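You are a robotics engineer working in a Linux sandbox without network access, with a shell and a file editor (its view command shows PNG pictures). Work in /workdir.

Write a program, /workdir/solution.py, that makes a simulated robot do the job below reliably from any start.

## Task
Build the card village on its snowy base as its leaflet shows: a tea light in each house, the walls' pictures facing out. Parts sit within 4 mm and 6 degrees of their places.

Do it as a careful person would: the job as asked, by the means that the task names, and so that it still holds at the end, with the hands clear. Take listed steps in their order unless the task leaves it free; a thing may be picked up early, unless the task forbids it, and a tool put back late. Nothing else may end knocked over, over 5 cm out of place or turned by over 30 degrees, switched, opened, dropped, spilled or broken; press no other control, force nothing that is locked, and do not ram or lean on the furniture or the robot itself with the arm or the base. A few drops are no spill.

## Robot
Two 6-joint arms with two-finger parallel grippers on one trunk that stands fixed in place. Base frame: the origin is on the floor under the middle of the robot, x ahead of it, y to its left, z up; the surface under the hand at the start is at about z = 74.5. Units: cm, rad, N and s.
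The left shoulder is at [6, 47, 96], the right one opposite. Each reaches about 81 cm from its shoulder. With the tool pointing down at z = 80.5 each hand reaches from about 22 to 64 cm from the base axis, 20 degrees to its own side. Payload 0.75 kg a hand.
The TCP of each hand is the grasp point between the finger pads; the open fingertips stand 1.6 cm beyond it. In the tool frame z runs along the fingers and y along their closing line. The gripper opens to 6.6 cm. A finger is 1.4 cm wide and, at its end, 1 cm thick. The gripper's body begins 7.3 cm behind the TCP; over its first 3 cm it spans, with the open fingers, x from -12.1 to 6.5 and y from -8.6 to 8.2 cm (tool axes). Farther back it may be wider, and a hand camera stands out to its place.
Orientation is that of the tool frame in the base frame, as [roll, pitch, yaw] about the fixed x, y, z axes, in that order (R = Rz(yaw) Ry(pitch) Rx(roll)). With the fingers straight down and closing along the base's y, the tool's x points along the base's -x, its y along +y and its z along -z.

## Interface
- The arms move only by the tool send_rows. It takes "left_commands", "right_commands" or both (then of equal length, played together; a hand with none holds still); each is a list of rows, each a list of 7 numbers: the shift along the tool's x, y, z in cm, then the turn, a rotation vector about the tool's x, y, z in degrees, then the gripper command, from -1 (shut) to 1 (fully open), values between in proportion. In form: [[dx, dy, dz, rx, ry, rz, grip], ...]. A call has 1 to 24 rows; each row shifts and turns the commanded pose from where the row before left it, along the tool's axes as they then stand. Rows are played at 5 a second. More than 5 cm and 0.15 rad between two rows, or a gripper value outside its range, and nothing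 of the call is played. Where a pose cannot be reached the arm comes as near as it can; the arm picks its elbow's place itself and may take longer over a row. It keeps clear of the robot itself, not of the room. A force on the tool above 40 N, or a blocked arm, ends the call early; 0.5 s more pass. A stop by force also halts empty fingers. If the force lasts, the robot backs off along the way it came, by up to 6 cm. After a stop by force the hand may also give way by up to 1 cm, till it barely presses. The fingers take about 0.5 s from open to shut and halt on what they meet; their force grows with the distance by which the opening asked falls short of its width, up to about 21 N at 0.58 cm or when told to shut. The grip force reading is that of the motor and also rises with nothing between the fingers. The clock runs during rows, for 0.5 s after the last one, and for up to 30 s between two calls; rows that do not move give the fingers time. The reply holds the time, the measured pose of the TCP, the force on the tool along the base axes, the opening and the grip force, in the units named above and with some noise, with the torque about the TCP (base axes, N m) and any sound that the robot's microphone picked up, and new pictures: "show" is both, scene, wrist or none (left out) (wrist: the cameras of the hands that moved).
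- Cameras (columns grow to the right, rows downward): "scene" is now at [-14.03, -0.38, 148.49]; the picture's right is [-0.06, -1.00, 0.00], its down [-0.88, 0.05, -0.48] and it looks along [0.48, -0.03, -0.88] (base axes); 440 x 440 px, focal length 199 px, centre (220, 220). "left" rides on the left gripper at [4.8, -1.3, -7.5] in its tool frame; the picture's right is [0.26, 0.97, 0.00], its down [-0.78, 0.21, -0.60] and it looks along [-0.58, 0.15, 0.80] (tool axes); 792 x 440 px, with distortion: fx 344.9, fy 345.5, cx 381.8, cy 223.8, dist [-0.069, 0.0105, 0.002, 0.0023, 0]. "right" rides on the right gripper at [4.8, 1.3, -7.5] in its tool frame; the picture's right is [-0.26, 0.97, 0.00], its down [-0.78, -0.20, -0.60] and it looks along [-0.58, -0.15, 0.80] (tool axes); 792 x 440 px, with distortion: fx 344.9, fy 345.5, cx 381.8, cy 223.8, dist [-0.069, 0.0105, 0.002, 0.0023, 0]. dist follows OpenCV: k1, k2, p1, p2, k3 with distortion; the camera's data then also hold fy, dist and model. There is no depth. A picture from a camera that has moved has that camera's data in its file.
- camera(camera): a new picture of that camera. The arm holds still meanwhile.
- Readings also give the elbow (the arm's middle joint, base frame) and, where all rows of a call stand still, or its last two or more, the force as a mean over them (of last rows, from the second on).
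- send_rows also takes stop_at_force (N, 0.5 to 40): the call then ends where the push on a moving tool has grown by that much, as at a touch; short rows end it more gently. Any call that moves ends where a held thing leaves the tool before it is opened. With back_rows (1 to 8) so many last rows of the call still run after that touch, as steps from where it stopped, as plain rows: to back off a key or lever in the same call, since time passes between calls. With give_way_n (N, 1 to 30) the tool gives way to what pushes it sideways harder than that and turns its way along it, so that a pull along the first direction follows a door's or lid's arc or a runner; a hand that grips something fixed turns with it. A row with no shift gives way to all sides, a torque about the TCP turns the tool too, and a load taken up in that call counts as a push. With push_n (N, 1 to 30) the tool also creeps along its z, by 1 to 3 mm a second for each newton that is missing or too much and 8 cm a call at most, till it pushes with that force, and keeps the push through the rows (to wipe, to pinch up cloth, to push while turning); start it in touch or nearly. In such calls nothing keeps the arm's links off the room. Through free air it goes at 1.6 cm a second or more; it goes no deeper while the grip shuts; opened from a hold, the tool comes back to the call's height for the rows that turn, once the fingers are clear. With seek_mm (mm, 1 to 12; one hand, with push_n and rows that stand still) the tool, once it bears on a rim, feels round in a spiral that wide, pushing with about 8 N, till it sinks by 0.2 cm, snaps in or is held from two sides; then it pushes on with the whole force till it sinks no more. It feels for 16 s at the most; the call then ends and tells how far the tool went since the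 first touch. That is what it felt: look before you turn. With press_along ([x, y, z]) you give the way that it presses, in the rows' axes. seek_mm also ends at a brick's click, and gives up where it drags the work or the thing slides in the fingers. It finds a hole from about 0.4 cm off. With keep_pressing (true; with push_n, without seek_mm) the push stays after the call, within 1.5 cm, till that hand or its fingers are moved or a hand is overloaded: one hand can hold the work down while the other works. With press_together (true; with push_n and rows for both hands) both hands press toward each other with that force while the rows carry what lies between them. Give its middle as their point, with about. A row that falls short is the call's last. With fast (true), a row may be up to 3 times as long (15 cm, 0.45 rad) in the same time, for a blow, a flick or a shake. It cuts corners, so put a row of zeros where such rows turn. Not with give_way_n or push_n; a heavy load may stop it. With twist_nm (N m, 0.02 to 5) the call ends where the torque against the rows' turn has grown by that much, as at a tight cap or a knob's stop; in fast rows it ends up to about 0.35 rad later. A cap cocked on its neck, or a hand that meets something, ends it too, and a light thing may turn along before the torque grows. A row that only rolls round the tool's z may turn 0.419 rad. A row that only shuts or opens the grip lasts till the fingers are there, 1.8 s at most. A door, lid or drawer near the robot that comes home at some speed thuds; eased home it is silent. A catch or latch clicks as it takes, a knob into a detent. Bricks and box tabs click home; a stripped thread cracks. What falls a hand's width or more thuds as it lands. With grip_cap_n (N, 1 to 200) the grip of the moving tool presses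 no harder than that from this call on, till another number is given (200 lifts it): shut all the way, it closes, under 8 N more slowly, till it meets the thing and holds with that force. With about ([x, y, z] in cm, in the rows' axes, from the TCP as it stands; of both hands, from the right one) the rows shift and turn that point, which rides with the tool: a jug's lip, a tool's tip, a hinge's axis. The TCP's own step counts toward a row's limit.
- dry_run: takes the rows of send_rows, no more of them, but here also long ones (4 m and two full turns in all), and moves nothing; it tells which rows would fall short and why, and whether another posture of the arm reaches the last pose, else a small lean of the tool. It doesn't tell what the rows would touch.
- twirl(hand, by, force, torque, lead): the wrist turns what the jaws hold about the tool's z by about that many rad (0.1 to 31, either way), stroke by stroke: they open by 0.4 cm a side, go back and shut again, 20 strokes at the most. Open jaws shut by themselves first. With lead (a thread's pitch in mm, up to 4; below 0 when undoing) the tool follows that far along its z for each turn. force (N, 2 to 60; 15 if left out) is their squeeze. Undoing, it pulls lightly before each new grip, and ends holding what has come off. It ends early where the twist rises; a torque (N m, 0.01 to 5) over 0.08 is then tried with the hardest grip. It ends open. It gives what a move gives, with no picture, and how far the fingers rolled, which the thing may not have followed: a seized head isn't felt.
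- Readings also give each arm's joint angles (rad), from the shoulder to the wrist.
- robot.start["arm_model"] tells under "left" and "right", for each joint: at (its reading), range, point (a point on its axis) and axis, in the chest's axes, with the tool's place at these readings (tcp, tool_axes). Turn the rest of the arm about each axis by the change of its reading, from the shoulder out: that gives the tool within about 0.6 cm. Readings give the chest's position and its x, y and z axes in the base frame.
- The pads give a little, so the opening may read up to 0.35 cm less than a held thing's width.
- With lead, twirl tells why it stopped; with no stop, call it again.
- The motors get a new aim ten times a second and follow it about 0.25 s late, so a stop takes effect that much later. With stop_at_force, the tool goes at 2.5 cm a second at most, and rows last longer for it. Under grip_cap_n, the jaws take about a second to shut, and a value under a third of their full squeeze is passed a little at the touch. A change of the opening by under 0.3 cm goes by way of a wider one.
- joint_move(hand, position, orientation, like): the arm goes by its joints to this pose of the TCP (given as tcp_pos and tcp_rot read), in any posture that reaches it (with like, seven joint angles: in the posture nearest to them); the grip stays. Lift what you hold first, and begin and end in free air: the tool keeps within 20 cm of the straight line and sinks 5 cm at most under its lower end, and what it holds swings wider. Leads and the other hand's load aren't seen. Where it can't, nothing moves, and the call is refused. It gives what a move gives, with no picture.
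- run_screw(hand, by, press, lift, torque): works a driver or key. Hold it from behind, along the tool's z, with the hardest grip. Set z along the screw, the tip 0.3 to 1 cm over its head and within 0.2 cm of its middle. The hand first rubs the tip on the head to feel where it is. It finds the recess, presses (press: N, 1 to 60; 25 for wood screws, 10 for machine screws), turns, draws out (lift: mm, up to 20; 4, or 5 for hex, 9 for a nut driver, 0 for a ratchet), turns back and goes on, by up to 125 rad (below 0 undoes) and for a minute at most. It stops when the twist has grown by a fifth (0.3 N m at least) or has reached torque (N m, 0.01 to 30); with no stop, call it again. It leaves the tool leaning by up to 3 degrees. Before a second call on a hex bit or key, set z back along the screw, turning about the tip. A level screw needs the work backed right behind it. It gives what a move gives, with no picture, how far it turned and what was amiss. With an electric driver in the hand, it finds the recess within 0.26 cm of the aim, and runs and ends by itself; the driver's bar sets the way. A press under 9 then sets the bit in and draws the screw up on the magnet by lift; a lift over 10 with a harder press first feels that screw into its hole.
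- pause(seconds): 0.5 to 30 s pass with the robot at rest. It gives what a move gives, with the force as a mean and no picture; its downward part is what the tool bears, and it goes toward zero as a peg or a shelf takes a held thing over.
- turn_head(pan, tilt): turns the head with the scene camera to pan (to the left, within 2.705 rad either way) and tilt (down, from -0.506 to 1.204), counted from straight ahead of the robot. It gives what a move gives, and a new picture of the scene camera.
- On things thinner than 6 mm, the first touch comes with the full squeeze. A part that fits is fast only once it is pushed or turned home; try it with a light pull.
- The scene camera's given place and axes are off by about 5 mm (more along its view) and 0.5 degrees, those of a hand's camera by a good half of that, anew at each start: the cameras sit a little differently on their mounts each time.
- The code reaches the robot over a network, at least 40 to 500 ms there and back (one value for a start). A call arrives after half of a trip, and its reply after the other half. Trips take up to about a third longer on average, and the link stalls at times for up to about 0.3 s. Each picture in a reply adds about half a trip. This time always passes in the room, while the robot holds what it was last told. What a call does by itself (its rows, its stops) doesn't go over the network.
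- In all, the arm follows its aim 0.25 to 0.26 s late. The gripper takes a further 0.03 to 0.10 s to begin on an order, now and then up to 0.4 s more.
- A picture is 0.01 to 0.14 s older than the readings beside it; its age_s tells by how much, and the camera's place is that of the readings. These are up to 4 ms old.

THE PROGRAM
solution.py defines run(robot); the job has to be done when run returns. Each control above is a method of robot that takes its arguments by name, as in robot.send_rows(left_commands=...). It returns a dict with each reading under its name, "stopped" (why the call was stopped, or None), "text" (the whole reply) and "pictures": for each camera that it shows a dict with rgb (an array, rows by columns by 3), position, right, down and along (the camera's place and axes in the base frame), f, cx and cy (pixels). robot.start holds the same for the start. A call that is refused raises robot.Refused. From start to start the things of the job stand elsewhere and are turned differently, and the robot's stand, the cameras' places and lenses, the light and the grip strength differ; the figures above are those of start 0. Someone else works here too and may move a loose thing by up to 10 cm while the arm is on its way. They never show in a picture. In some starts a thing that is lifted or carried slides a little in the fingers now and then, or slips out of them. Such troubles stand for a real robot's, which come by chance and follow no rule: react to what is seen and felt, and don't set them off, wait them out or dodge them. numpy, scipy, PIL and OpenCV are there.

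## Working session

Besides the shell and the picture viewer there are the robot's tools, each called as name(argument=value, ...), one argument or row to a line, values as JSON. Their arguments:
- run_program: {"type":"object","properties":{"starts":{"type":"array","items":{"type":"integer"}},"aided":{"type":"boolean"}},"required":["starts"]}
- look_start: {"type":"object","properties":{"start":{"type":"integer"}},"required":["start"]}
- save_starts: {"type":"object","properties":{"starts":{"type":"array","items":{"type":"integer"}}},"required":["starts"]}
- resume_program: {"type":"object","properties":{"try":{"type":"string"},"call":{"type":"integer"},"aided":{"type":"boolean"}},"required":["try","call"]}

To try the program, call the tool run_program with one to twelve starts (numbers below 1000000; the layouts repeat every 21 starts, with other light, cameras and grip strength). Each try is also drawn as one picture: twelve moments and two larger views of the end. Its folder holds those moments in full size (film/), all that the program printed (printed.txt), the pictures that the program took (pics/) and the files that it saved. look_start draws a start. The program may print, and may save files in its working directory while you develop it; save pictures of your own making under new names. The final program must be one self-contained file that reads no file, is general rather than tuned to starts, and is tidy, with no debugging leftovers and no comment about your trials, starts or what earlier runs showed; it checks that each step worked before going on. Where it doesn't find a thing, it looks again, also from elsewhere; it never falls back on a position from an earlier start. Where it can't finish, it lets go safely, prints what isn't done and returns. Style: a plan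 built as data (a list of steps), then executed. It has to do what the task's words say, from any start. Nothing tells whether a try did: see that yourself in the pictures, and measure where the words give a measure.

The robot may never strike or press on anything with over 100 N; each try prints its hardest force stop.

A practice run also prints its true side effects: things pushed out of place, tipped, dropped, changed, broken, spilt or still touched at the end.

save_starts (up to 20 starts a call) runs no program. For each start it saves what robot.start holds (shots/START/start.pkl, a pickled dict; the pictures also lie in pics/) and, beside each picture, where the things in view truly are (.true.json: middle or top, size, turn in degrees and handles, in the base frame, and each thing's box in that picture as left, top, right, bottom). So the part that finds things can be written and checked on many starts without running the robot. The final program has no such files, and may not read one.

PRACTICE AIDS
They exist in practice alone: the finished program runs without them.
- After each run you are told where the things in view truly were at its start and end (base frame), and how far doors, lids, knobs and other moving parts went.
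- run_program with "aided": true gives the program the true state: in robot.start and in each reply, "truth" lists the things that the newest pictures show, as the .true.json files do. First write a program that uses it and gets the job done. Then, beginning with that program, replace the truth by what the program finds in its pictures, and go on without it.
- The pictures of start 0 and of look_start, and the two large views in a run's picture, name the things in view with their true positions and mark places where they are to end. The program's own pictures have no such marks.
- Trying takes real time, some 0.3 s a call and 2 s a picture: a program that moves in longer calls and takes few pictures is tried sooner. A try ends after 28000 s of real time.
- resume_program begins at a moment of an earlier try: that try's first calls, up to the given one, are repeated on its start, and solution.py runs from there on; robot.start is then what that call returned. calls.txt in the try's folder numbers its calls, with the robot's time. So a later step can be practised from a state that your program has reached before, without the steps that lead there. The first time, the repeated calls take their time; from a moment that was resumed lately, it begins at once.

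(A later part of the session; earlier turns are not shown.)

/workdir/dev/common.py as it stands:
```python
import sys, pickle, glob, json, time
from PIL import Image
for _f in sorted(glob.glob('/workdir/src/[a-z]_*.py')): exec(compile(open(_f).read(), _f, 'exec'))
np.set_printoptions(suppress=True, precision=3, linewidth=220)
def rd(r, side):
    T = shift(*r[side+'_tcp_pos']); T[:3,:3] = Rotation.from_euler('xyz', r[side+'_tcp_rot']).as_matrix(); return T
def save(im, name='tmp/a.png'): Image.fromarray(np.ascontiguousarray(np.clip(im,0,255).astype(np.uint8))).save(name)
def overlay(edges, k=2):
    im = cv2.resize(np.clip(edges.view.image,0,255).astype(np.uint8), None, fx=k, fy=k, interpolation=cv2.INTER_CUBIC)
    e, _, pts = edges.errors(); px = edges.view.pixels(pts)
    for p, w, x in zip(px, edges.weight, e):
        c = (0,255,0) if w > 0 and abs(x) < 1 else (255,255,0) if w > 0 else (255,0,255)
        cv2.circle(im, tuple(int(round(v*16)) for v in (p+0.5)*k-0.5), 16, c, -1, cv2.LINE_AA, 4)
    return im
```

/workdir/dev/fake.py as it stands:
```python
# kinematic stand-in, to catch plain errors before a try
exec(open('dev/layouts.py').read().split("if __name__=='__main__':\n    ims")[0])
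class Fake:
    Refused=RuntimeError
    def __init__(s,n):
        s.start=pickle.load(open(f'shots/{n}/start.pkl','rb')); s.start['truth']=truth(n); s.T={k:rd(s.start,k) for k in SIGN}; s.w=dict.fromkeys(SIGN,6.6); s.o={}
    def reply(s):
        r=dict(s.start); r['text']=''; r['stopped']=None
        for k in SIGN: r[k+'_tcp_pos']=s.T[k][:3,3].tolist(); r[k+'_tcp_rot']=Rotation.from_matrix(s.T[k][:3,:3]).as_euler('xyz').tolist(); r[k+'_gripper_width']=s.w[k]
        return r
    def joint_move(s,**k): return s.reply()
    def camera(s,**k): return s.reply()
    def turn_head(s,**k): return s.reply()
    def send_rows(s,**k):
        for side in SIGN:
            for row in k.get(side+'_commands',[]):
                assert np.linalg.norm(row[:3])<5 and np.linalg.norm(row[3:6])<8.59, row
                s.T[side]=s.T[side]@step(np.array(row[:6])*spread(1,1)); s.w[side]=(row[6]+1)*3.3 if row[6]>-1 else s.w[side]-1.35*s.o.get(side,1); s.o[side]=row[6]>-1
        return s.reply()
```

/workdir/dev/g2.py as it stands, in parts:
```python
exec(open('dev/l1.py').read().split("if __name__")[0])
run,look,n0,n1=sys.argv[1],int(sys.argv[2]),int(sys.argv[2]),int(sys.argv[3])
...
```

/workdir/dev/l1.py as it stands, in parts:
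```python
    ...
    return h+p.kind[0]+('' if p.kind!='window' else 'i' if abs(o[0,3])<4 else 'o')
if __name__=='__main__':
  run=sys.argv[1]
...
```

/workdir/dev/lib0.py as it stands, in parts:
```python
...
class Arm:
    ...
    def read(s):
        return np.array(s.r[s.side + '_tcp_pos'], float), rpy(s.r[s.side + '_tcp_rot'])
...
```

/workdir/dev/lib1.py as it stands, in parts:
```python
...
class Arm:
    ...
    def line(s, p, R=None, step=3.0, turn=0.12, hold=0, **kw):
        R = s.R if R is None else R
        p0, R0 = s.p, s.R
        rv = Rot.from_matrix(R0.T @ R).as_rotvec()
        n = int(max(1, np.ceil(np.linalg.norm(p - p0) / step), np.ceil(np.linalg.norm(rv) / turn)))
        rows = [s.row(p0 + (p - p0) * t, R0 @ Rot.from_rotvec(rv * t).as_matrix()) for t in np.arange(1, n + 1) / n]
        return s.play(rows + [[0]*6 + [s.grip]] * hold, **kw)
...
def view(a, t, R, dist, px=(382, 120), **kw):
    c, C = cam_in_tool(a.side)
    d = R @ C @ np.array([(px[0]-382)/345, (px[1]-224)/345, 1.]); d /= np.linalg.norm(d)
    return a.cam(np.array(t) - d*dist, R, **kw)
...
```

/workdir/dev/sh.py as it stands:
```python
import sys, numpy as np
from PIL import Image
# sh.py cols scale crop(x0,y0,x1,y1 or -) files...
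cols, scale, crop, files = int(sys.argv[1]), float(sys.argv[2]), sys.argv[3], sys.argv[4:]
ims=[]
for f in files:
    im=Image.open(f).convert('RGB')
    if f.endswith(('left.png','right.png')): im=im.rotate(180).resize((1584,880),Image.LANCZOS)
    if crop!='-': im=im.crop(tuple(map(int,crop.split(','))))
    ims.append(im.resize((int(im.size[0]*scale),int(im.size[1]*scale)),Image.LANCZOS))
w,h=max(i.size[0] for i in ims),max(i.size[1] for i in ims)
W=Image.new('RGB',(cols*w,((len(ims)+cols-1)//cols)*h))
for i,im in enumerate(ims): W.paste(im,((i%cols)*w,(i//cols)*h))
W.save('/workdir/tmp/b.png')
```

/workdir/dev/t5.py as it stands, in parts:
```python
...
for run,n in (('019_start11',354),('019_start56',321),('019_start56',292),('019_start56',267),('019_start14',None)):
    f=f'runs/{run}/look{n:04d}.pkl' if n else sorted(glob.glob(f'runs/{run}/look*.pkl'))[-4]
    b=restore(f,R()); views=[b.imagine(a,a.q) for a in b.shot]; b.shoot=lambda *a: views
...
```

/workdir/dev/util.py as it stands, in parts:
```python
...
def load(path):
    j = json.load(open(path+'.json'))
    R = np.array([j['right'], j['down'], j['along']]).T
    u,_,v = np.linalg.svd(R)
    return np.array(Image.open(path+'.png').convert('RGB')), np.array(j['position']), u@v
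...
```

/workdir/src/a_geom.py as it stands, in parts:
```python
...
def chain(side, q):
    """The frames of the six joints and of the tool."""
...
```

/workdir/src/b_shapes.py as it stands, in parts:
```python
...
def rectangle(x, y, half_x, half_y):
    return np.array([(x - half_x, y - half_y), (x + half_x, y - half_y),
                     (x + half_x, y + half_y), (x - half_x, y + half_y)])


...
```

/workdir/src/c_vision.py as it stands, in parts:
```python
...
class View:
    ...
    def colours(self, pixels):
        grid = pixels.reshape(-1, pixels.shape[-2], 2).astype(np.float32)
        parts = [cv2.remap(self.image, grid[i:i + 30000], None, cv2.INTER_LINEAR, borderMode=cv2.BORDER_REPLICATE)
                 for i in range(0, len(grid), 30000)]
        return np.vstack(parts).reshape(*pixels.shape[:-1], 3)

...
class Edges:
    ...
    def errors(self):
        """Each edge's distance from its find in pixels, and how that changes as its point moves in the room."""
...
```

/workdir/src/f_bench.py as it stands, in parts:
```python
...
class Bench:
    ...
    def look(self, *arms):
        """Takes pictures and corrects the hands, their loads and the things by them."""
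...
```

```bash
cd /workdir; ls runs/*/moves.pkl | wc -l; cat > dev/m14.py <<'EOF'
exec(open('dev/common.py').read())
import pickle,sys
from PIL import Image, ImageDraw
runs=sys.argv[1:]
W=Image.new('RGB',(1500,250*len(runs)),'white'); D=ImageDraw.Draw(W)
for k,run in enumerate(runs):
    M=pickle.load(open(f'runs/{run}/moves.pkl','rb'))
    for n,side,q0,a0,aims,q1,lead in M:
        b=(aims[-1]-q1)*1000; c='red' if side=='right' else 'blue'
        for j,(x,y) in enumerate(((q1[2]/2.6,b[2]),(n/1000,b[2]),(q1[2]/2.6,b[1]))):
            X0,Y0=500*j+490*x,250*k+125-1.3*y; D.ellipse((X0-1,Y0-1,X0+1,Y0+1),fill=c)
    for j in range(3):
        D.line((500*j,250*k+125,500*j+490,250*k+125),fill='black'); D.rectangle((500*j,250*k,500*j+495,250*k+249),outline='gray')
    D.text((5,250*k+5),run+' b3 vs q3 (0..2.6) | b3 vs n | b2 vs q3; +-96 mrad',fill='black')
W.save('tmp/b.png')
EOF
python dev/m14.py 022_start44 022_start45 022_start25 022_start31
```

```text
31
```

View /workdir/tmp/b.png

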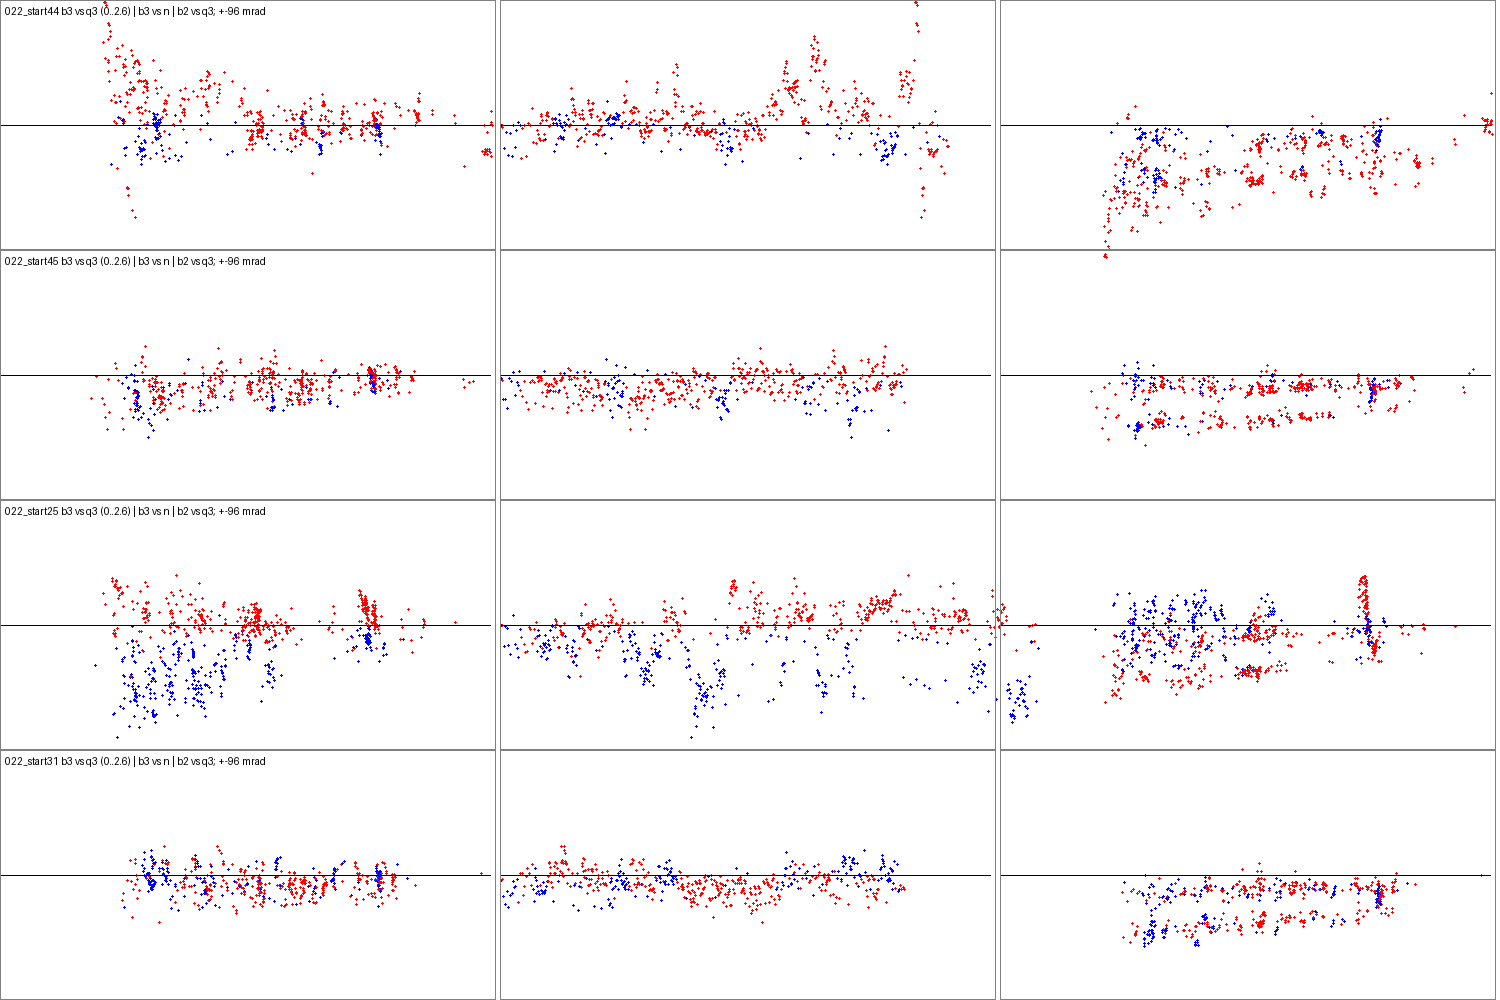

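```bash
cd /workdir; cat > dev/m15.py <<'EOF'
exec(open('dev/common.py').read())
import pickle,sys
from PIL import Image, ImageDraw
runs=sys.argv[1:]
W=Image.new('RGB',(1600,200*len(runs)),'white'); D=ImageDraw.Draw(W)
mid=np.array([0,-19,-9,0,-3,-1])/1000
for k,run in enumerate(runs):
    M=pickle.load(open(f'runs/{run}/moves.pkl','rb'))
    for n,side,q0,a0,aims,q1,lead in M:
        A,B=chain(side,aims[-1]-mid*[1,1,1,1,1,1]),chain(side,q1)
        d=A[4][:3,3]-B[4][:3,3]; j=side=='right'
        for v,c in zip(d,('red','green','blue')):
            X0,Y0=800*j+790*n/1100,200*k+100-40*v; D.ellipse((X0-1,Y0-1,X0+1,Y0+1),fill=c)
    for j in range(2):
        D.line((800*j,200*k+100,800*j+790,200*k+100),fill='black'); D.rectangle((800*j,200*k,800*j+795,200*k+199),outline='gray')
        for n in range(0,1100,100): D.text((800*j+790*n/1100,200*k+185),str(n),fill='black')
    D.text((5,200*k+5),run+' wrist offset xyz=rgb, +-2.5cm; left | right',fill='black')
W.save('tmp/b.png')
EOF
python dev/m15.py 022_start44 022_start25 022_start42 021_start10 021_start13
```

```text
(no output)
```

View /workdir/tmp/b.png

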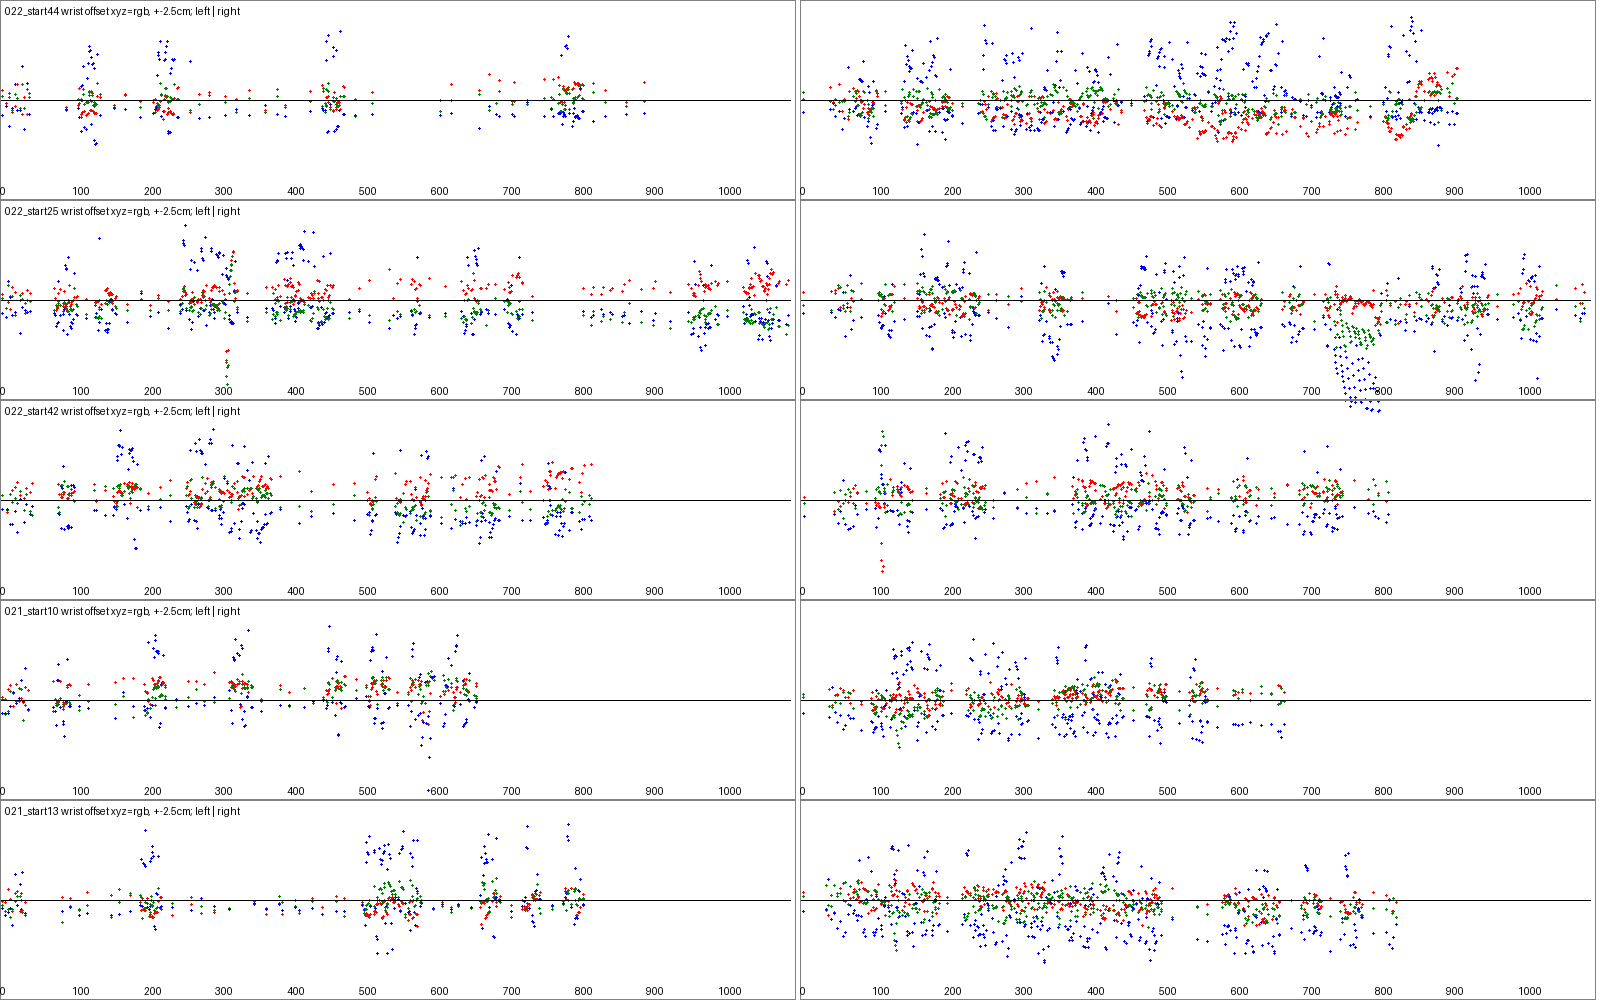

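```bash
cd /workdir; sed -n '/^377 LEG/,/^415 /p' runs/022_start45/notes.txt | grep -v -E '^ |Traceback' | cut -c1-170 | head -40; ls runs/022_start45/o04[01]*; python dev/sh.py 2 0.5 - runs/022_start45/o0403_0.jpg runs/022_start45/o0403_1.jpg runs/022_start45/o039[0-9]_0.jpg runs/022_start45/o039[0-9]_1.jpg
```

```text
377 LEG red window right [-0.00 0.00 -4.60 0.00 0.00 0.00]
384 leans blue-window:-0.1 red-door:5.6 blue-door:5.5 red-gable:5.4 blue-window:0.0 blue-gable:5.4
384 before red window [23 24] 3.60
387 shut 0.20 [-0.02 -0.01 0.15 -0.28 -0.14 0.20]
388 lifted [0.00 0.13 -0.00 0.55 -0.05 0.33] 0.15
393 leans blue-window:-0.1 red-door:5.6 blue-door:5.5 red-gable:5.3 blue-window:0.4 blue-gable:5.5
393 load [14 18] [35 49] 0.20
393 hover [0.02 0.17 0.08 -0.43 -0.33 0.05] hold [0.01 0.05 0.20 -0.04 -0.56 0.09]
394 way [0.10 0.05 -0.01 -0.31 -0.13 -0.08] 0.33
395 way [0.17 0.07 0.02 -0.30 -0.19 -0.18] 0.42
397 leans blue-window:-0.1 red-door:5.4 blue-door:5.5 red-gable:5.3 blue-window:0.5 blue-gable:5.3
397 load [10 21] [62 74] 0.20
398 way [0.17 -0.06 -0.05 -0.38 -0.14 0.25] 0.27
400 settled 0.67 [0.05 0.01 1.11 -0.39 -0.14 0.24]
401 plunged [-0.04 -0.09 0.75 -0.46 -0.20 -0.01] 0.60
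402 sunk [-0.05 -0.02 0.07 -0.70 -0.15 0.08] 0.25
403 leans blue-window:-0.1 red-door:5.5 blue-door:5.4 red-gable:5.2 blue-window:0.2 blue-gable:5.4
403 resight red window 10 62 21.00 [0.00 0.00 0.00 0.00 0.00 0.00]
403 load [1 18] [9 44] 0.20
406 TROUBLE the red window is not seen in the fingers
<run_path>.Trouble: the red window is not seen in the fingers

411 leans blue-window:-0.1 red-door:5.9 blue-door:5.4? red-gable:5.2? blue-window:0.2? blue-gable:5.4?
411 examined red door [59 76]
415 leans blue-window:-0.1 red-door:5.9 blue-door:5.5 red-gable:5.7 blue-window:0.1 blue-gable:5.4?
runs/022_start45/o0403_0.jpg
runs/022_start45/o0403_1.jpg
runs/022_start45/o0411_0.jpg
runs/022_start45/o0415_0.jpg
```

View /workdir/tmp/b.png

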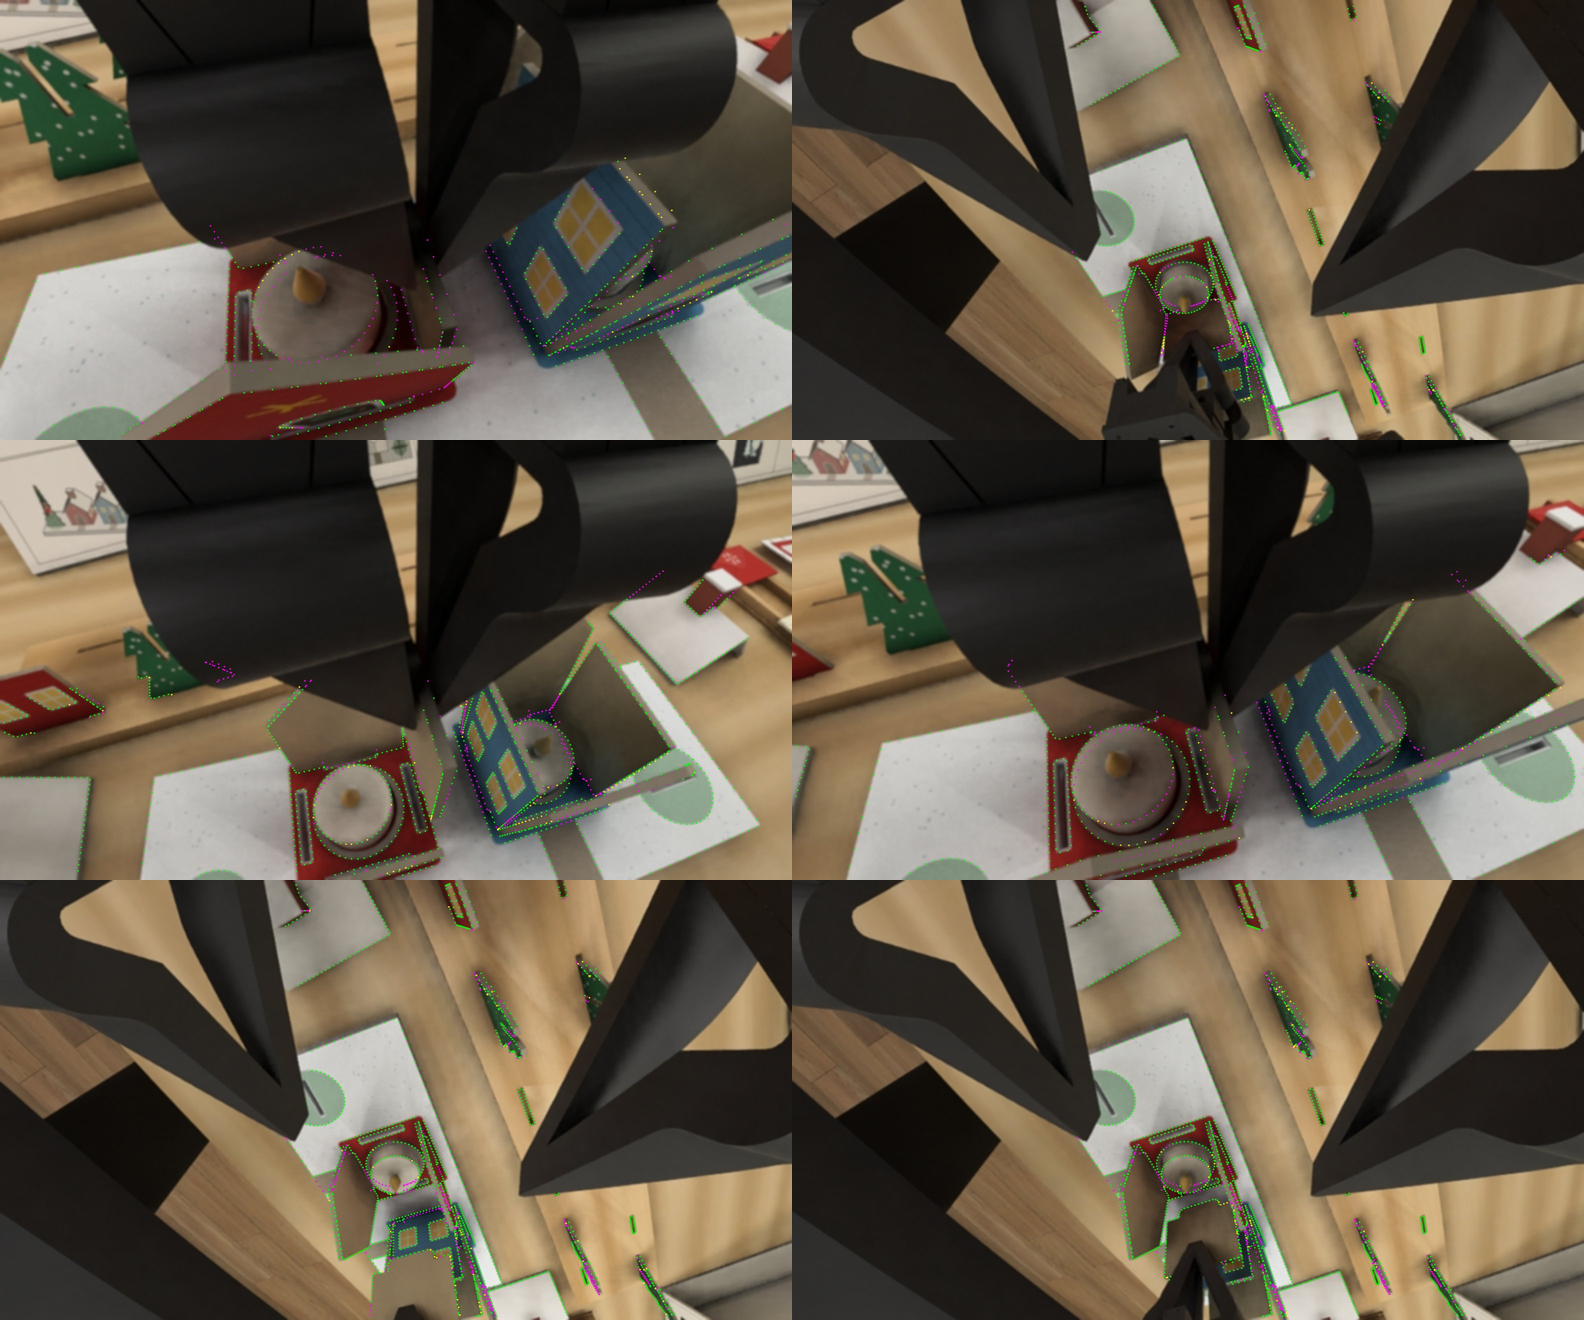

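```bash
cd /workdir; cat > dev/l2.py <<'EOF'
exec(open('dev/l1.py').read().split("if __name__")[0])
for run,n in (('022_start45',403),('022_start25',539),('022_start44',425),('022_start45',371)):
    f=f'runs/{run}/look{n:04d}.pkl'
    if not os.path.exists(f): print('no',f); continue
    b=load(f); sets=b.look(*b.shot); part=b.shot[0].held or b.shot[-1].held
    for e in sets:
        own=e.plain&(e.owner==e.bodies.index(part)); br=e.view.colours(e.start[:,None]+np.array([-3,3])[:,None]*e.inward[:,None]).max((1,2))
        ok=(e.weight>0)&(abs(e.errors()[0])<1)
        print(run,n,[(lo,int((own&ok&(br>=lo)&(br<hi)).sum()),int((own&(br>=lo)&(br<hi)).sum())) for lo,hi in ((0,30),(30,45),(45,60),(60,80),(80,110),(110,400))])
EOF
python dev/l2.py; ls runs/022_start25/look07*; python dev/l1.py 022_start25 690 730; python dev/l1.py 022_start45 480 900
```

```text
022_start45 403 [(0, 0, 2), (30, 0, 2), (45, 0, 2), (60, 1, 8), (80, 0, 4), (110, 0, 0)]
022_start45 403 [(0, 0, 0), (30, 2, 16), (45, 1, 5), (60, 1, 9), (80, 2, 5), (110, 3, 9)]
022_start25 539 [(0, 0, 3), (30, 0, 1), (45, 0, 0), (60, 1, 1), (80, 1, 11), (110, 1, 2)]
022_start25 539 [(0, 0, 5), (30, 1, 1), (45, 0, 0), (60, 1, 3), (80, 0, 4), (110, 0, 3)]
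022_start44 425 [(0, 0, 4), (30, 2, 2), (45, 0, 1), (60, 5, 7), (80, 3, 4), (110, 0, 0)]
022_start44 425 [(0, 0, 0), (30, 0, 4), (45, 5, 22), (60, 2, 5), (80, 2, 4), (110, 1, 4)]
022_start45 371 [(0, 0, 1), (30, 0, 1), (45, 0, 4), (60, 2, 4), (80, 10, 20), (110, 0, 0)]
022_start45 371 [(0, 0, 0), (30, 0, 0), (45, 6, 15), (60, 3, 4), (80, 0, 3), (110, 6, 10)]
runs/022_start25/look0707.pkl
runs/022_start25/look0718.pkl
runs/022_start25/look0720.pkl
runs/022_start25/look0725.pkl
runs/022_start25/look0733.pkl
runs/022_start25/look0743.pkl
runs/022_start25/look0750.pkl
runs/022_start25/look0762.pkl
runs/022_start25/look0770.pkl
runs/022_start25/look0776.pkl
runs/022_start25/look0784.pkl
runs/022_start25/look0792.pkl
691 rl rwi:00.2(67/9) bwo:00.3(36/4) rd:00.1(106/35) bd:00.1(175/39) bwi:00.3(97/23) bg:00.1(37/20)
693 rl rwi:00.1(37/7) bwo:00.3(35/4) rd:00.0(72/26) bd:00.1(179/37) bwi:00.3(104/33) bg:00.0(31/13)
698 rl rwi:00.0(20/7) bwo:00.3(37/6) rd:00.0(57/49) bd:00.2(180/43) bwi:00.2(115/35) bg:00.1(37/17)
707 l bwo:00.6(113/55) bd:00.0(19/9) bg:00.0(20/4)
718 lr rd:+5.4(34/9) bd:00.0(100/13) bwi:00.5(97/7) bg:00.0(18/5)
720 lr rwi:00.1(15/12) rd:+5.5(33/17) bd:00.0(90/10) bwi:00.2(92/6) bg:00.1(9/5)
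725 lr rwi:+5.7(9/7) rd:+5.5(36/16) bd:00.0(67/14) bwi:00.2(50/9) bg:+6.0(11/5)
485 rl bwo:00.3(21/10) rd:+5.5(26/14) rwo:00.2(96/50) bd:+5.7(29/17) rg:+5.3(64/8) bwi:00.1(128/55) bg:+5.4(15/8)
490 rl bwo:00.4(19/10) rd:+5.5(20/9) rwo:00.4(82/46) bd:+5.7(16/14) rg:+5.3(74/10) bwi:00.3(66/20) bg:+5.3(21/3)
501 rl bwo:00.0(11/9) rd:+5.6(19/5) rwo:00.7(75/41) bd:00.1(13/12) rg:+5.3(99/12) bwi:00.2(65/22) bg:+5.2(25/2)
503 rl bwo:00.1(12/10) rd:+5.6(17/6) rwo:00.7(81/42) bd:00.0(14/13) rg:+5.2(104/12) bwi:00.3(63/26) bg:+5.3(25/2)
508 rl bwo:00.0(10/9) rd:+5.6(21/5) rwo:00.7(78/43) bd:00.1(14/12) rg:+5.2(98/17) bwi:00.2(57/22) bg:+5.2(23/2)
514 rl rwi:00.2(58/19) bwo:00.4(23/11) rd:+5.5(32/13) rwo:00.5(83/46) bd:00.0(15/14) rg:+5.4(72/15) bwi:00.3(109/40) bg:+5.3(23/3)
521 r bwo:00.3(14/4) bd:+5.6(28/13) bwi:00.0(35/2) bg:+5.4(17/1)
527 r bwo:00.4(10/4) bd:00.1(27/6) bwi:00.1(40/4) bg:+5.4(15/0)
530 r rwi:00.4(18/7) bwo:00.5(21/14) rd:+5.5(17/8) rwo:00.0(55/4) bd:00.0(20/4) rg:+5.5(24/5) bwi:00.5(80/24) bg:+5.4(12/3)
541 r rwi:00.3(10/1) bwo:00.6(20/12) rd:+5.5(17/7) rwo:00.0(56/5) bd:00.0(16/3) rg:00.1(79/7) bwi:00.5(76/22) bg:+5.5(10/3)
550 r rwi:00.3(37/14) bwo:00.2(67/9) rwo:00.4(13/4) bd:00.1(10/4) rg:00.1(26/10) bwi:00.0(17/12) bg:+5.3(27/13)
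557 r rwi:00.4(10/3) rd:+5.6(27/6) rwo:00.1(30/2) bd:00.1(22/3) rg:00.2(12/1) bwi:00.5(51/20)
562 r rd:00.0(26/4) rwo:00.2(20/0) bd:00.0(21/3) rg:00.2(11/1) bwi:00.5(52/22)
565 r rwi:00.3(55/6) bwo:00.1(11/1) rd:00.2(17/8) bd:00.4(27/20) rg:00.1(88/28) bwi:00.1(16/2) bg:+5.4(56/3)
594 r bwo:00.1(23/16) bg:00.2(43/5)
604 rl rwi:00.1(35/8) rd:00.1(47/21) rwo:00.4(12/2) bd:00.1(123/26) rg:00.1(61/10) bwi:00.2(111/19) bg:00.1(20/7)
609 rl rwi:00.0(65/20) rd:00.0(50/25) rwo:00.4(10/1) bd:00.0(122/27) rg:00.1(73/13) bwi:00.0(111/19)
614 rl rwi:00.1(67/21) rd:00.1(47/22) rwo:00.4(11/2) bd:00.1(94/35) rg:00.0(76/11) bwi:00.0(71/26)
620 l
629 lr rwi:00.0(47/4) rg:00.1(81/16) bg:00.0(16/10)
632 lr rwi:00.0(13/8) rd:00.2(15/5) rg:00.2(53/15) bg:00.1(22/14)
636 lr rg:00.2(30/23) bg:00.1(24/15)
645 r rd:+5.7(40/33) bd:00.1(27/14) bwi:00.3(52/6)
659 r rg:00.1(42/28) bg:00.0(23/13)
661 r rg:+5.6(25/25) bwi:00.0(11/4) bg:00.0(24/12)
666 l bd:00.1(9/4) rg:00.0(25/18) bwi:00.3(61/35) bg:00.2(20/4)
671 r rwi:00.0(26/8) bwo:00.2(46/5) rg:00.2(48/18) bg:00.0(19/9)
675 r rd:00.2(53/25) rwo:00.1(37/14) bd:00.0(27/12) bwi:00.0(33/10)
680 r bwo:00.3(79/4) bd:00.1(8/4) bg:00.2(22/4)
690 rl rd:+5.7(45/40) rwo:+5.4(9/0) bd:00.1(69/46)
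699 rl bwo:+5.9(9/3) rd:00.0(44/44) rwo:+5.4(12/0) bd:00.1(70/47)
707 rl bwo:00.1(50/38) rd:+5.7(41/38) bs:00.0(42/19) rwo:+5.5(10/0) bd:00.0(89/48)
713 l rd:00.0(9/3) rwo:00.2(50/41) rg:00.0(16/4)
722 lr rwo:00.2(25/18) rg:00.2(37/30) bg:00.0(17/10)
726 lr rg:00.2(30/28) bg:00.1(16/8)
731 lr rs:00.1(49/15) rwo:00.2(36/30) rg:00.2(33/32) bg:00.1(16/11)
736 r bwo:00.1(51/3) bs:00.2(35/15) bg:00.1(17/3)
738 r bwo:00.1(34/6) bs:00.0(33/16) bd:00.1(8/4)
744 l rwi:00.0(10/4) rd:00.4(21/14) bs:00.2(45/18) bd:00.1(68/42)
751 r bs:00.1(10/9)
759 rl rs:00.0(37/8) bwo:00.1(31/12) rd:+5.6(45/36) bs:00.2(62/21) bd:00.1(96/34) bwi:00.0(43/12)
765 rl rs:00.2(26/7) bwo:00.0(32/12) rd:+5.5(39/34) bs:00.2(65/21) bd:00.0(97/35) bwi:00.0(44/10)
772 rl rs:00.2(26/5) bwo:00.0(42/11) rd:+5.6(42/33) bs:00.5(40/24) bd:00.0(95/32) bwi:00.0(43/11)
775 rl rs:00.2(26/8) bwo:00.1(39/20) rd:+5.6(45/34) bs:00.6(57/24) bd:00.1(100/35) bwi:00.0(43/13)
781 r
793 rl rs:00.2(47/13) rd:00.1(13/5) rwo:00.2(58/48) rg:00.0(35/10) bwi:00.1(21/5) bg:00.0(17/8)
801 rl rs:00.2(41/15) rd:00.1(16/8) rwo:00.3(58/51) rg:00.0(35/13) bwi:00.0(15/5) bg:00.1(15/8)
808 rl rs:01.2(36/20) rd:00.0(51/14) rwo:00.1(99/57) rg:00.0(38/12) bwi:00.0(8/7) bg:00.1(14/6)
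811 rl rs:01.1(48/27) rd:00.1(59/26) rwo:00.2(77/57) bd:00.1(49/10) rg:00.1(40/12) bwi:00.1(45/12) bg:00.1(13/7)
818 l rwo:00.1(34/27) rg:00.1(10/3)
822 r bwo:00.2(52/34) bs:00.4(16/3)
824 r rwi:00.0(16/12) bwo:+6.3(10/7) rd:00.2(30/12) bd:00.0(41/9)
827 r rs:00.9(22/4) rd:00.3(25/16) bd:00.1(15/11)
```

```bash
cd /workdir; ls runs | tr '\n' ' '; echo; grep -h TROUBLE runs/0{17,18,19,20,21,22}*/notes.txt | cut -d' ' -f3- | sed -E 's/(red|blue|left|right) //' | sort | uniq -c | sort -rn; echo; grep -E '^[0-9]+ found' runs/*/notes.txt | awk '{gsub(/[\[\]]/,""); if (($4*$4+$5*$5)>4) print}' | cut -c1-120; echo; grep -E 'hover' runs/0{17,18,19,20,21,22}*/notes.txt | sed -E 's/hover.*hold//' | awk '{gsub(/[\[\]]/,""); if (($2*$2+$4*$4)>0.3 || $6*$6>16) print}' | cut -c1-120 | head -40
```

```text
002_start1 003_start0 004_start0 005_start0 006_start0 006_start1 006_start9 007_start0 008_start0 009_start0 010_start0 011_start0 012_start0 013_start0 014_start0 015_start0 016_start0 017_start5 017_start6 017_start7 017_start8 017_start9 018_start5 019_start11 019_start14 019_start36 019_start56 020_start0 020_start1 020_start10 020_start12 020_start16 020_start17 020_start2 020_start3 021_start10 021_start13 021_start19 021_start21 021_start22 021_start23 021_start24 021_start4 022_start25 022_start31 022_start42 022_start44 022_start45 
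     29 no hand can bring the next parts to their places
     12 the roof sits askew
      4 the window is not seen in the fingers
      2 the roof is not where it was
      2 the fingers do not get round the roof
      2 the arm cannot go straight there
      1 the window sits askew
      1 the window has slid in the fingers
      1 the tall is not seen in the fingers
      1 the tall has slid in the fingers
      1 the roof has slid in the fingers
      1 the roof does not go in
      1 the rack is not where it was
      1 the rack is not to be found
      1 the gable leans
      1 the fingers missed the roof
      1 the fingers do not get round the window
      1 the fingers do not get round the short
      1 the arm was stopped: out of reach
      1 no hand can take the window to its place

runs/021_start24/notes.txt:82 found roof -0.30 -6.60 -0.00 0.00 -0.00 -0.36
runs/021_start4/notes.txt:536 found rack 1.93 -1.17 -0.04 0.01 -0.01 -0.18
runs/022_start44/notes.txt:656 found roof -2.11 -0.28 0.00 0.00 0.00 0.43

runs/019_start14/notes.txt:171  0.14 0.07 -0.56 0.09 -0.72 -0.06
runs/019_start56/notes.txt:279  0.17 0.05 -0.72 0.04 -0.42 -0.10
runs/019_start56/notes.txt:304  0.38 0.05 -0.63 -0.20 -0.40 0.24
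runs/021_start10/notes.txt:609  -1.12 -0.07 0.49 -0.47 12.26 0.89
runs/021_start13/notes.txt:207  -0.01 0.04 -0.62 0.23 -0.54 -0.25
runs/021_start13/notes.txt:657  0.02 0.11 -0.66 -0.60 -0.67 -0.19
runs/021_start13/notes.txt:714  -0.01 -0.00 -0.94 0.08 -0.40 0.05
runs/021_start22/notes.txt:214  -0.20 0.03 0.52 0.04 -0.11 0.25
runs/021_start23/notes.txt:548  0.29 -0.07 0.47 -0.64 -0.54 0.34
runs/021_start4/notes.txt:155  0.13 0.00 -0.82 0.12 0.01 0.39
runs/021_start4/notes.txt:544  -0.66 0.02 -0.25 -0.04 4.41 0.11
runs/022_start25/notes.txt:550  -1.90 0.02 -0.53 -1.97 14.93 -0.09
runs/022_start25/notes.txt:878  -0.26 0.06 -0.50 -0.44 3.54 1.95
```

```bash
cd /workdir; grep -E '^[0-9]+ resight' runs/0{19,20,21,22}*/notes.txt | grep -v '\[0.00 0.00 0.00 0.00 0.00 0.00\]' | grep -v -E '\[-?0.00 -?0.00 -?0.00 -?0.00' | cut -c6-130; echo; grep -E '^[0-9]+ (PLUMB)' runs/022*/notes.txt | cut -c6-90; cat dev/dry2.py | head -50
```

```text
021_start10/notes.txt:590 resight tall 29 89 67 [-0.98 0.19 0.23 1.31 11.19 -1.02]
021_start10/notes.txt:608 resight tall 23 146 90 [-0.95 -0.11 0.43 -0.72 10.70 0.82]
021_start13/notes.txt:613 resight roof 100 222 170 [0.02 -0.11 -0.26 -2.08 -0.01 -1.33]
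021_start13/notes.txt:637 resight roof 95 223 163 [0.04 -0.15 -0.23 -2.42 -0.34 0.28]
021_start13/notes.txt:713 resight short 39 117 74 [0.23 -0.06 -0.78 0.33 -0.08 0.25]
021_start13/notes.txt:828 resight roof 71 150 137 [0.07 -0.17 -0.15 1.05 -0.11 0.35]
021_start21/notes.txt:633 resight roof 38 228 159 [0.05 -0.23 -0.54 -5.99 0.26 0.49]
021_start21/notes.txt:659 resight roof 45 236 181 [0.11 0.29 -0.53 6.71 -0.34 0.53]
021_start21/notes.txt:689 resight roof 41 158 89 [0.08 0.80 -0.13 -0.82 -0.20 -0.65]
021_start22/notes.txt:536 resight roof 101 215 177 [0.04 -0.22 0.05 -2.97 -0.43 -0.14]
021_start22/notes.txt:563 resight roof 56 224 136 [0.01 -0.49 -0.50 -6.75 -0.27 0.63]
021_start23/notes.txt:367 resight blue window 16 67 87 [0.29 -0.12 -0.12 -5.02 -2.40 -0.61]
021_start23/notes.txt:557 resight roof 20 157 130 [0.14 0.24 -0.69 6.49 -0.64 0.53]
021_start23/notes.txt:578 resight roof 47 228 180 [0.07 -0.11 -0.62 -5.77 0.11 0.48]
021_start23/notes.txt:601 resight roof 12 195 152 [0.03 0.02 -0.61 8.66 0.24 0.12]
021_start23/notes.txt:623 resight roof 45 198 144 [-0.07 -0.35 -0.60 -8.24 0.89 1.31]
021_start23/notes.txt:650 resight roof 40 224 171 [-0.06 0.28 -0.52 9.05 -0.18 0.34]
021_start23/notes.txt:681 resight roof 37 174 98 [-0.02 -0.20 -0.58 -8.21 1.41 -1.32]
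021_start23/notes.txt:703 resight roof 29 154 110 [0.01 0.88 0.02 8.71 -0.90 -1.13]
021_start23/notes.txt:838 resight roof 13 105 61 [0.50 0.13 -0.91 4.72 -4.59 0.62]
021_start23/notes.txt:854 resight roof 55 171 127 [0.07 0.32 0.46 6.58 1.58 -1.38]
022_start25/notes.txt:539 resight blue window 5 34 20 [1.75 -0.02 0.97 1.34 -15.37 0.11]
022_start25/notes.txt:549 resight blue window 23 204 215 [-1.85 0.02 -0.26 -2.04 16.80 -0.38]
022_start25/notes.txt:800 resight roof 96 207 141 [0.32 -0.24 0.13 -2.25 -3.90 0.78]
022_start42/notes.txt:803 resight roof 62 135 99 [0.05 0.19 -0.20 1.30 -0.81 -0.01]

022_start25/notes.txt:569 PLUMB blue gable left -0.04 5.00 [-0.00 0.00 -9.20 0.00 0.0
022_start25/notes.txt:620 PLUMB red door right 5.36 0 [-0.00 0.00 -7.20 0.00 0.00 0.0
022_start25/notes.txt:639 PLUMB blue window left 5.45 0 [0.06 0.00 -7.30 0.00 -5.00 0
022_start25/notes.txt:652 PLUMB blue door left 4.34 0 [-0.00 0.00 -9.20 0.00 0.00 0.0
022_start31/notes.txt:458 PLUMB blue gable right 0.05 5.00 [-0.00 0.00 -9.20 0.00 0.0
022_start31/notes.txt:503 PLUMB red door right 5.35 0 [-0.00 0.00 -7.20 0.00 0.00 0.0
022_start31/notes.txt:515 PLUMB red gable right 5.43 0 [-0.00 0.00 -7.20 0.00 0.00 0.
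022_start31/notes.txt:525 PLUMB blue gable right 5.22 0 [-0.00 0.00 -9.20 0.00 0.00 0
022_start31/notes.txt:539 PLUMB blue door right 5.82 0 [-0.00 0.00 -9.20 0.00 0.00 0.
022_start42/notes.txt:468 PLUMB blue door right 0.25 5.00 [-0.00 0.00 -9.20 0.00 0.00
022_start42/notes.txt:508 PLUMB red door left 5.51 0 [-0.00 0.00 -7.20 0.00 0.00 0.00
022_start42/notes.txt:521 PLUMB blue gable right 5.22 0 [-0.00 0.00 -9.20 0.00 0.00 0
022_start42/notes.txt:536 PLUMB blue door right 5.58 0 [-0.00 0.00 -9.20 0.00 0.00 0.
022_start42/notes.txt:546 PLUMB red gable left 5.44 0 [-0.00 0.00 -7.20 0.00 0.00 0.0
022_start44/notes.txt:430 PLUMB red gable right -0.05 5.00 [-0.00 0.00 -7.20 -0.00 -0
022_start44/notes.txt:516 PLUMB blue door right 5.51 0 [-0.00 0.00 -9.20 0.00 0.00 0.
022_start44/notes.txt:532 PLUMB red gable right 5.36 0 [-0.00 0.00 -7.20 -0.00 -0.00 
022_start44/notes.txt:550 PLUMB blue gable right 5.47 0 [-0.00 0.00 -9.20 -0.00 -0.00
022_start45/notes.txt:336 PLUMB blue gable right -0.04 5.00 [-0.00 0.00 -9.20 0.00 0.
022_start45/notes.txt:514 PLUMB blue door right 5.58 0 [-0.00 0.00 -9.20 0.00 0.00 0.
022_start45/notes.txt:527 PLUMB red gable right 5.37 0 [-0.00 0.00 -7.20 -0.00 -0.00 
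022_start45/notes.txt:541 PLUMB blue gable right 5.39 0 [-0.00 0.00 -9.20 0.00 0.00 0
022_start45/notes.txt:553 PLUMB red door right 5.99 0 [-0.00 0.00 -7.20 0.00 0.00 0.0
022_start45/notes.txt:565 PLUMB blue gable right 5.35 0 [-0.00 0.00 -9.20 0.00 0.00 0
# whole build on the kinematic stand-in, from a kept survey
import os,sys; os.chdir('/workdir')
exec(open('dev/fake.py').read()); exec(open('dev/harness.py').read())
F=Fake(0); S=Spy(F); b=restore(f'runs/{sys.argv[1]}/survey.pkl',S); b.__class__=Foreman
b.rack_home=b.rack.pose; b.mishaps=[]; b.doubted=[]; b.trusted=[]; b.floor=LOW
r=Relief()
for v in b.views: r.carve(v,[p for p in b.parts if p.place.board])
b.clutter=r.surface(b.things); b.views=[]
for p in b.parts: p.job=None
for a in b.arms: a.lead*=0; F.T[a.side]=read_pose(a.reply,a.side)
sighted=lambda *a: True
def _look(s,*a):
    for c in s.slotted: c.sure=True
    return []
Bench.look=_look; belied=lambda *a: False; Arm.wriggle=lambda s: None; Surveyor.find=lambda *a,**k: True
_j=Arm.jaws
def jaws(s,o):
    if o==0: F.w[s.side]=B[0]; s.grip=B[0]; s.play([s.aim])
    else: _j(s,o)
Arm.jaws=jaws; B=[0]; _g=Builder.grasp
def grasp(s,part,arm,grip,place): B[0]=grip.width-0.07; _g(s,part,arm,grip,place)
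Builder.grasp=grasp
os.makedirs('tmp/d'+sys.argv[1],exist_ok=True); os.chdir('tmp/d'+sys.argv[1]); print(b.work(PLAN)); b.withdraw(); dump(b)
```

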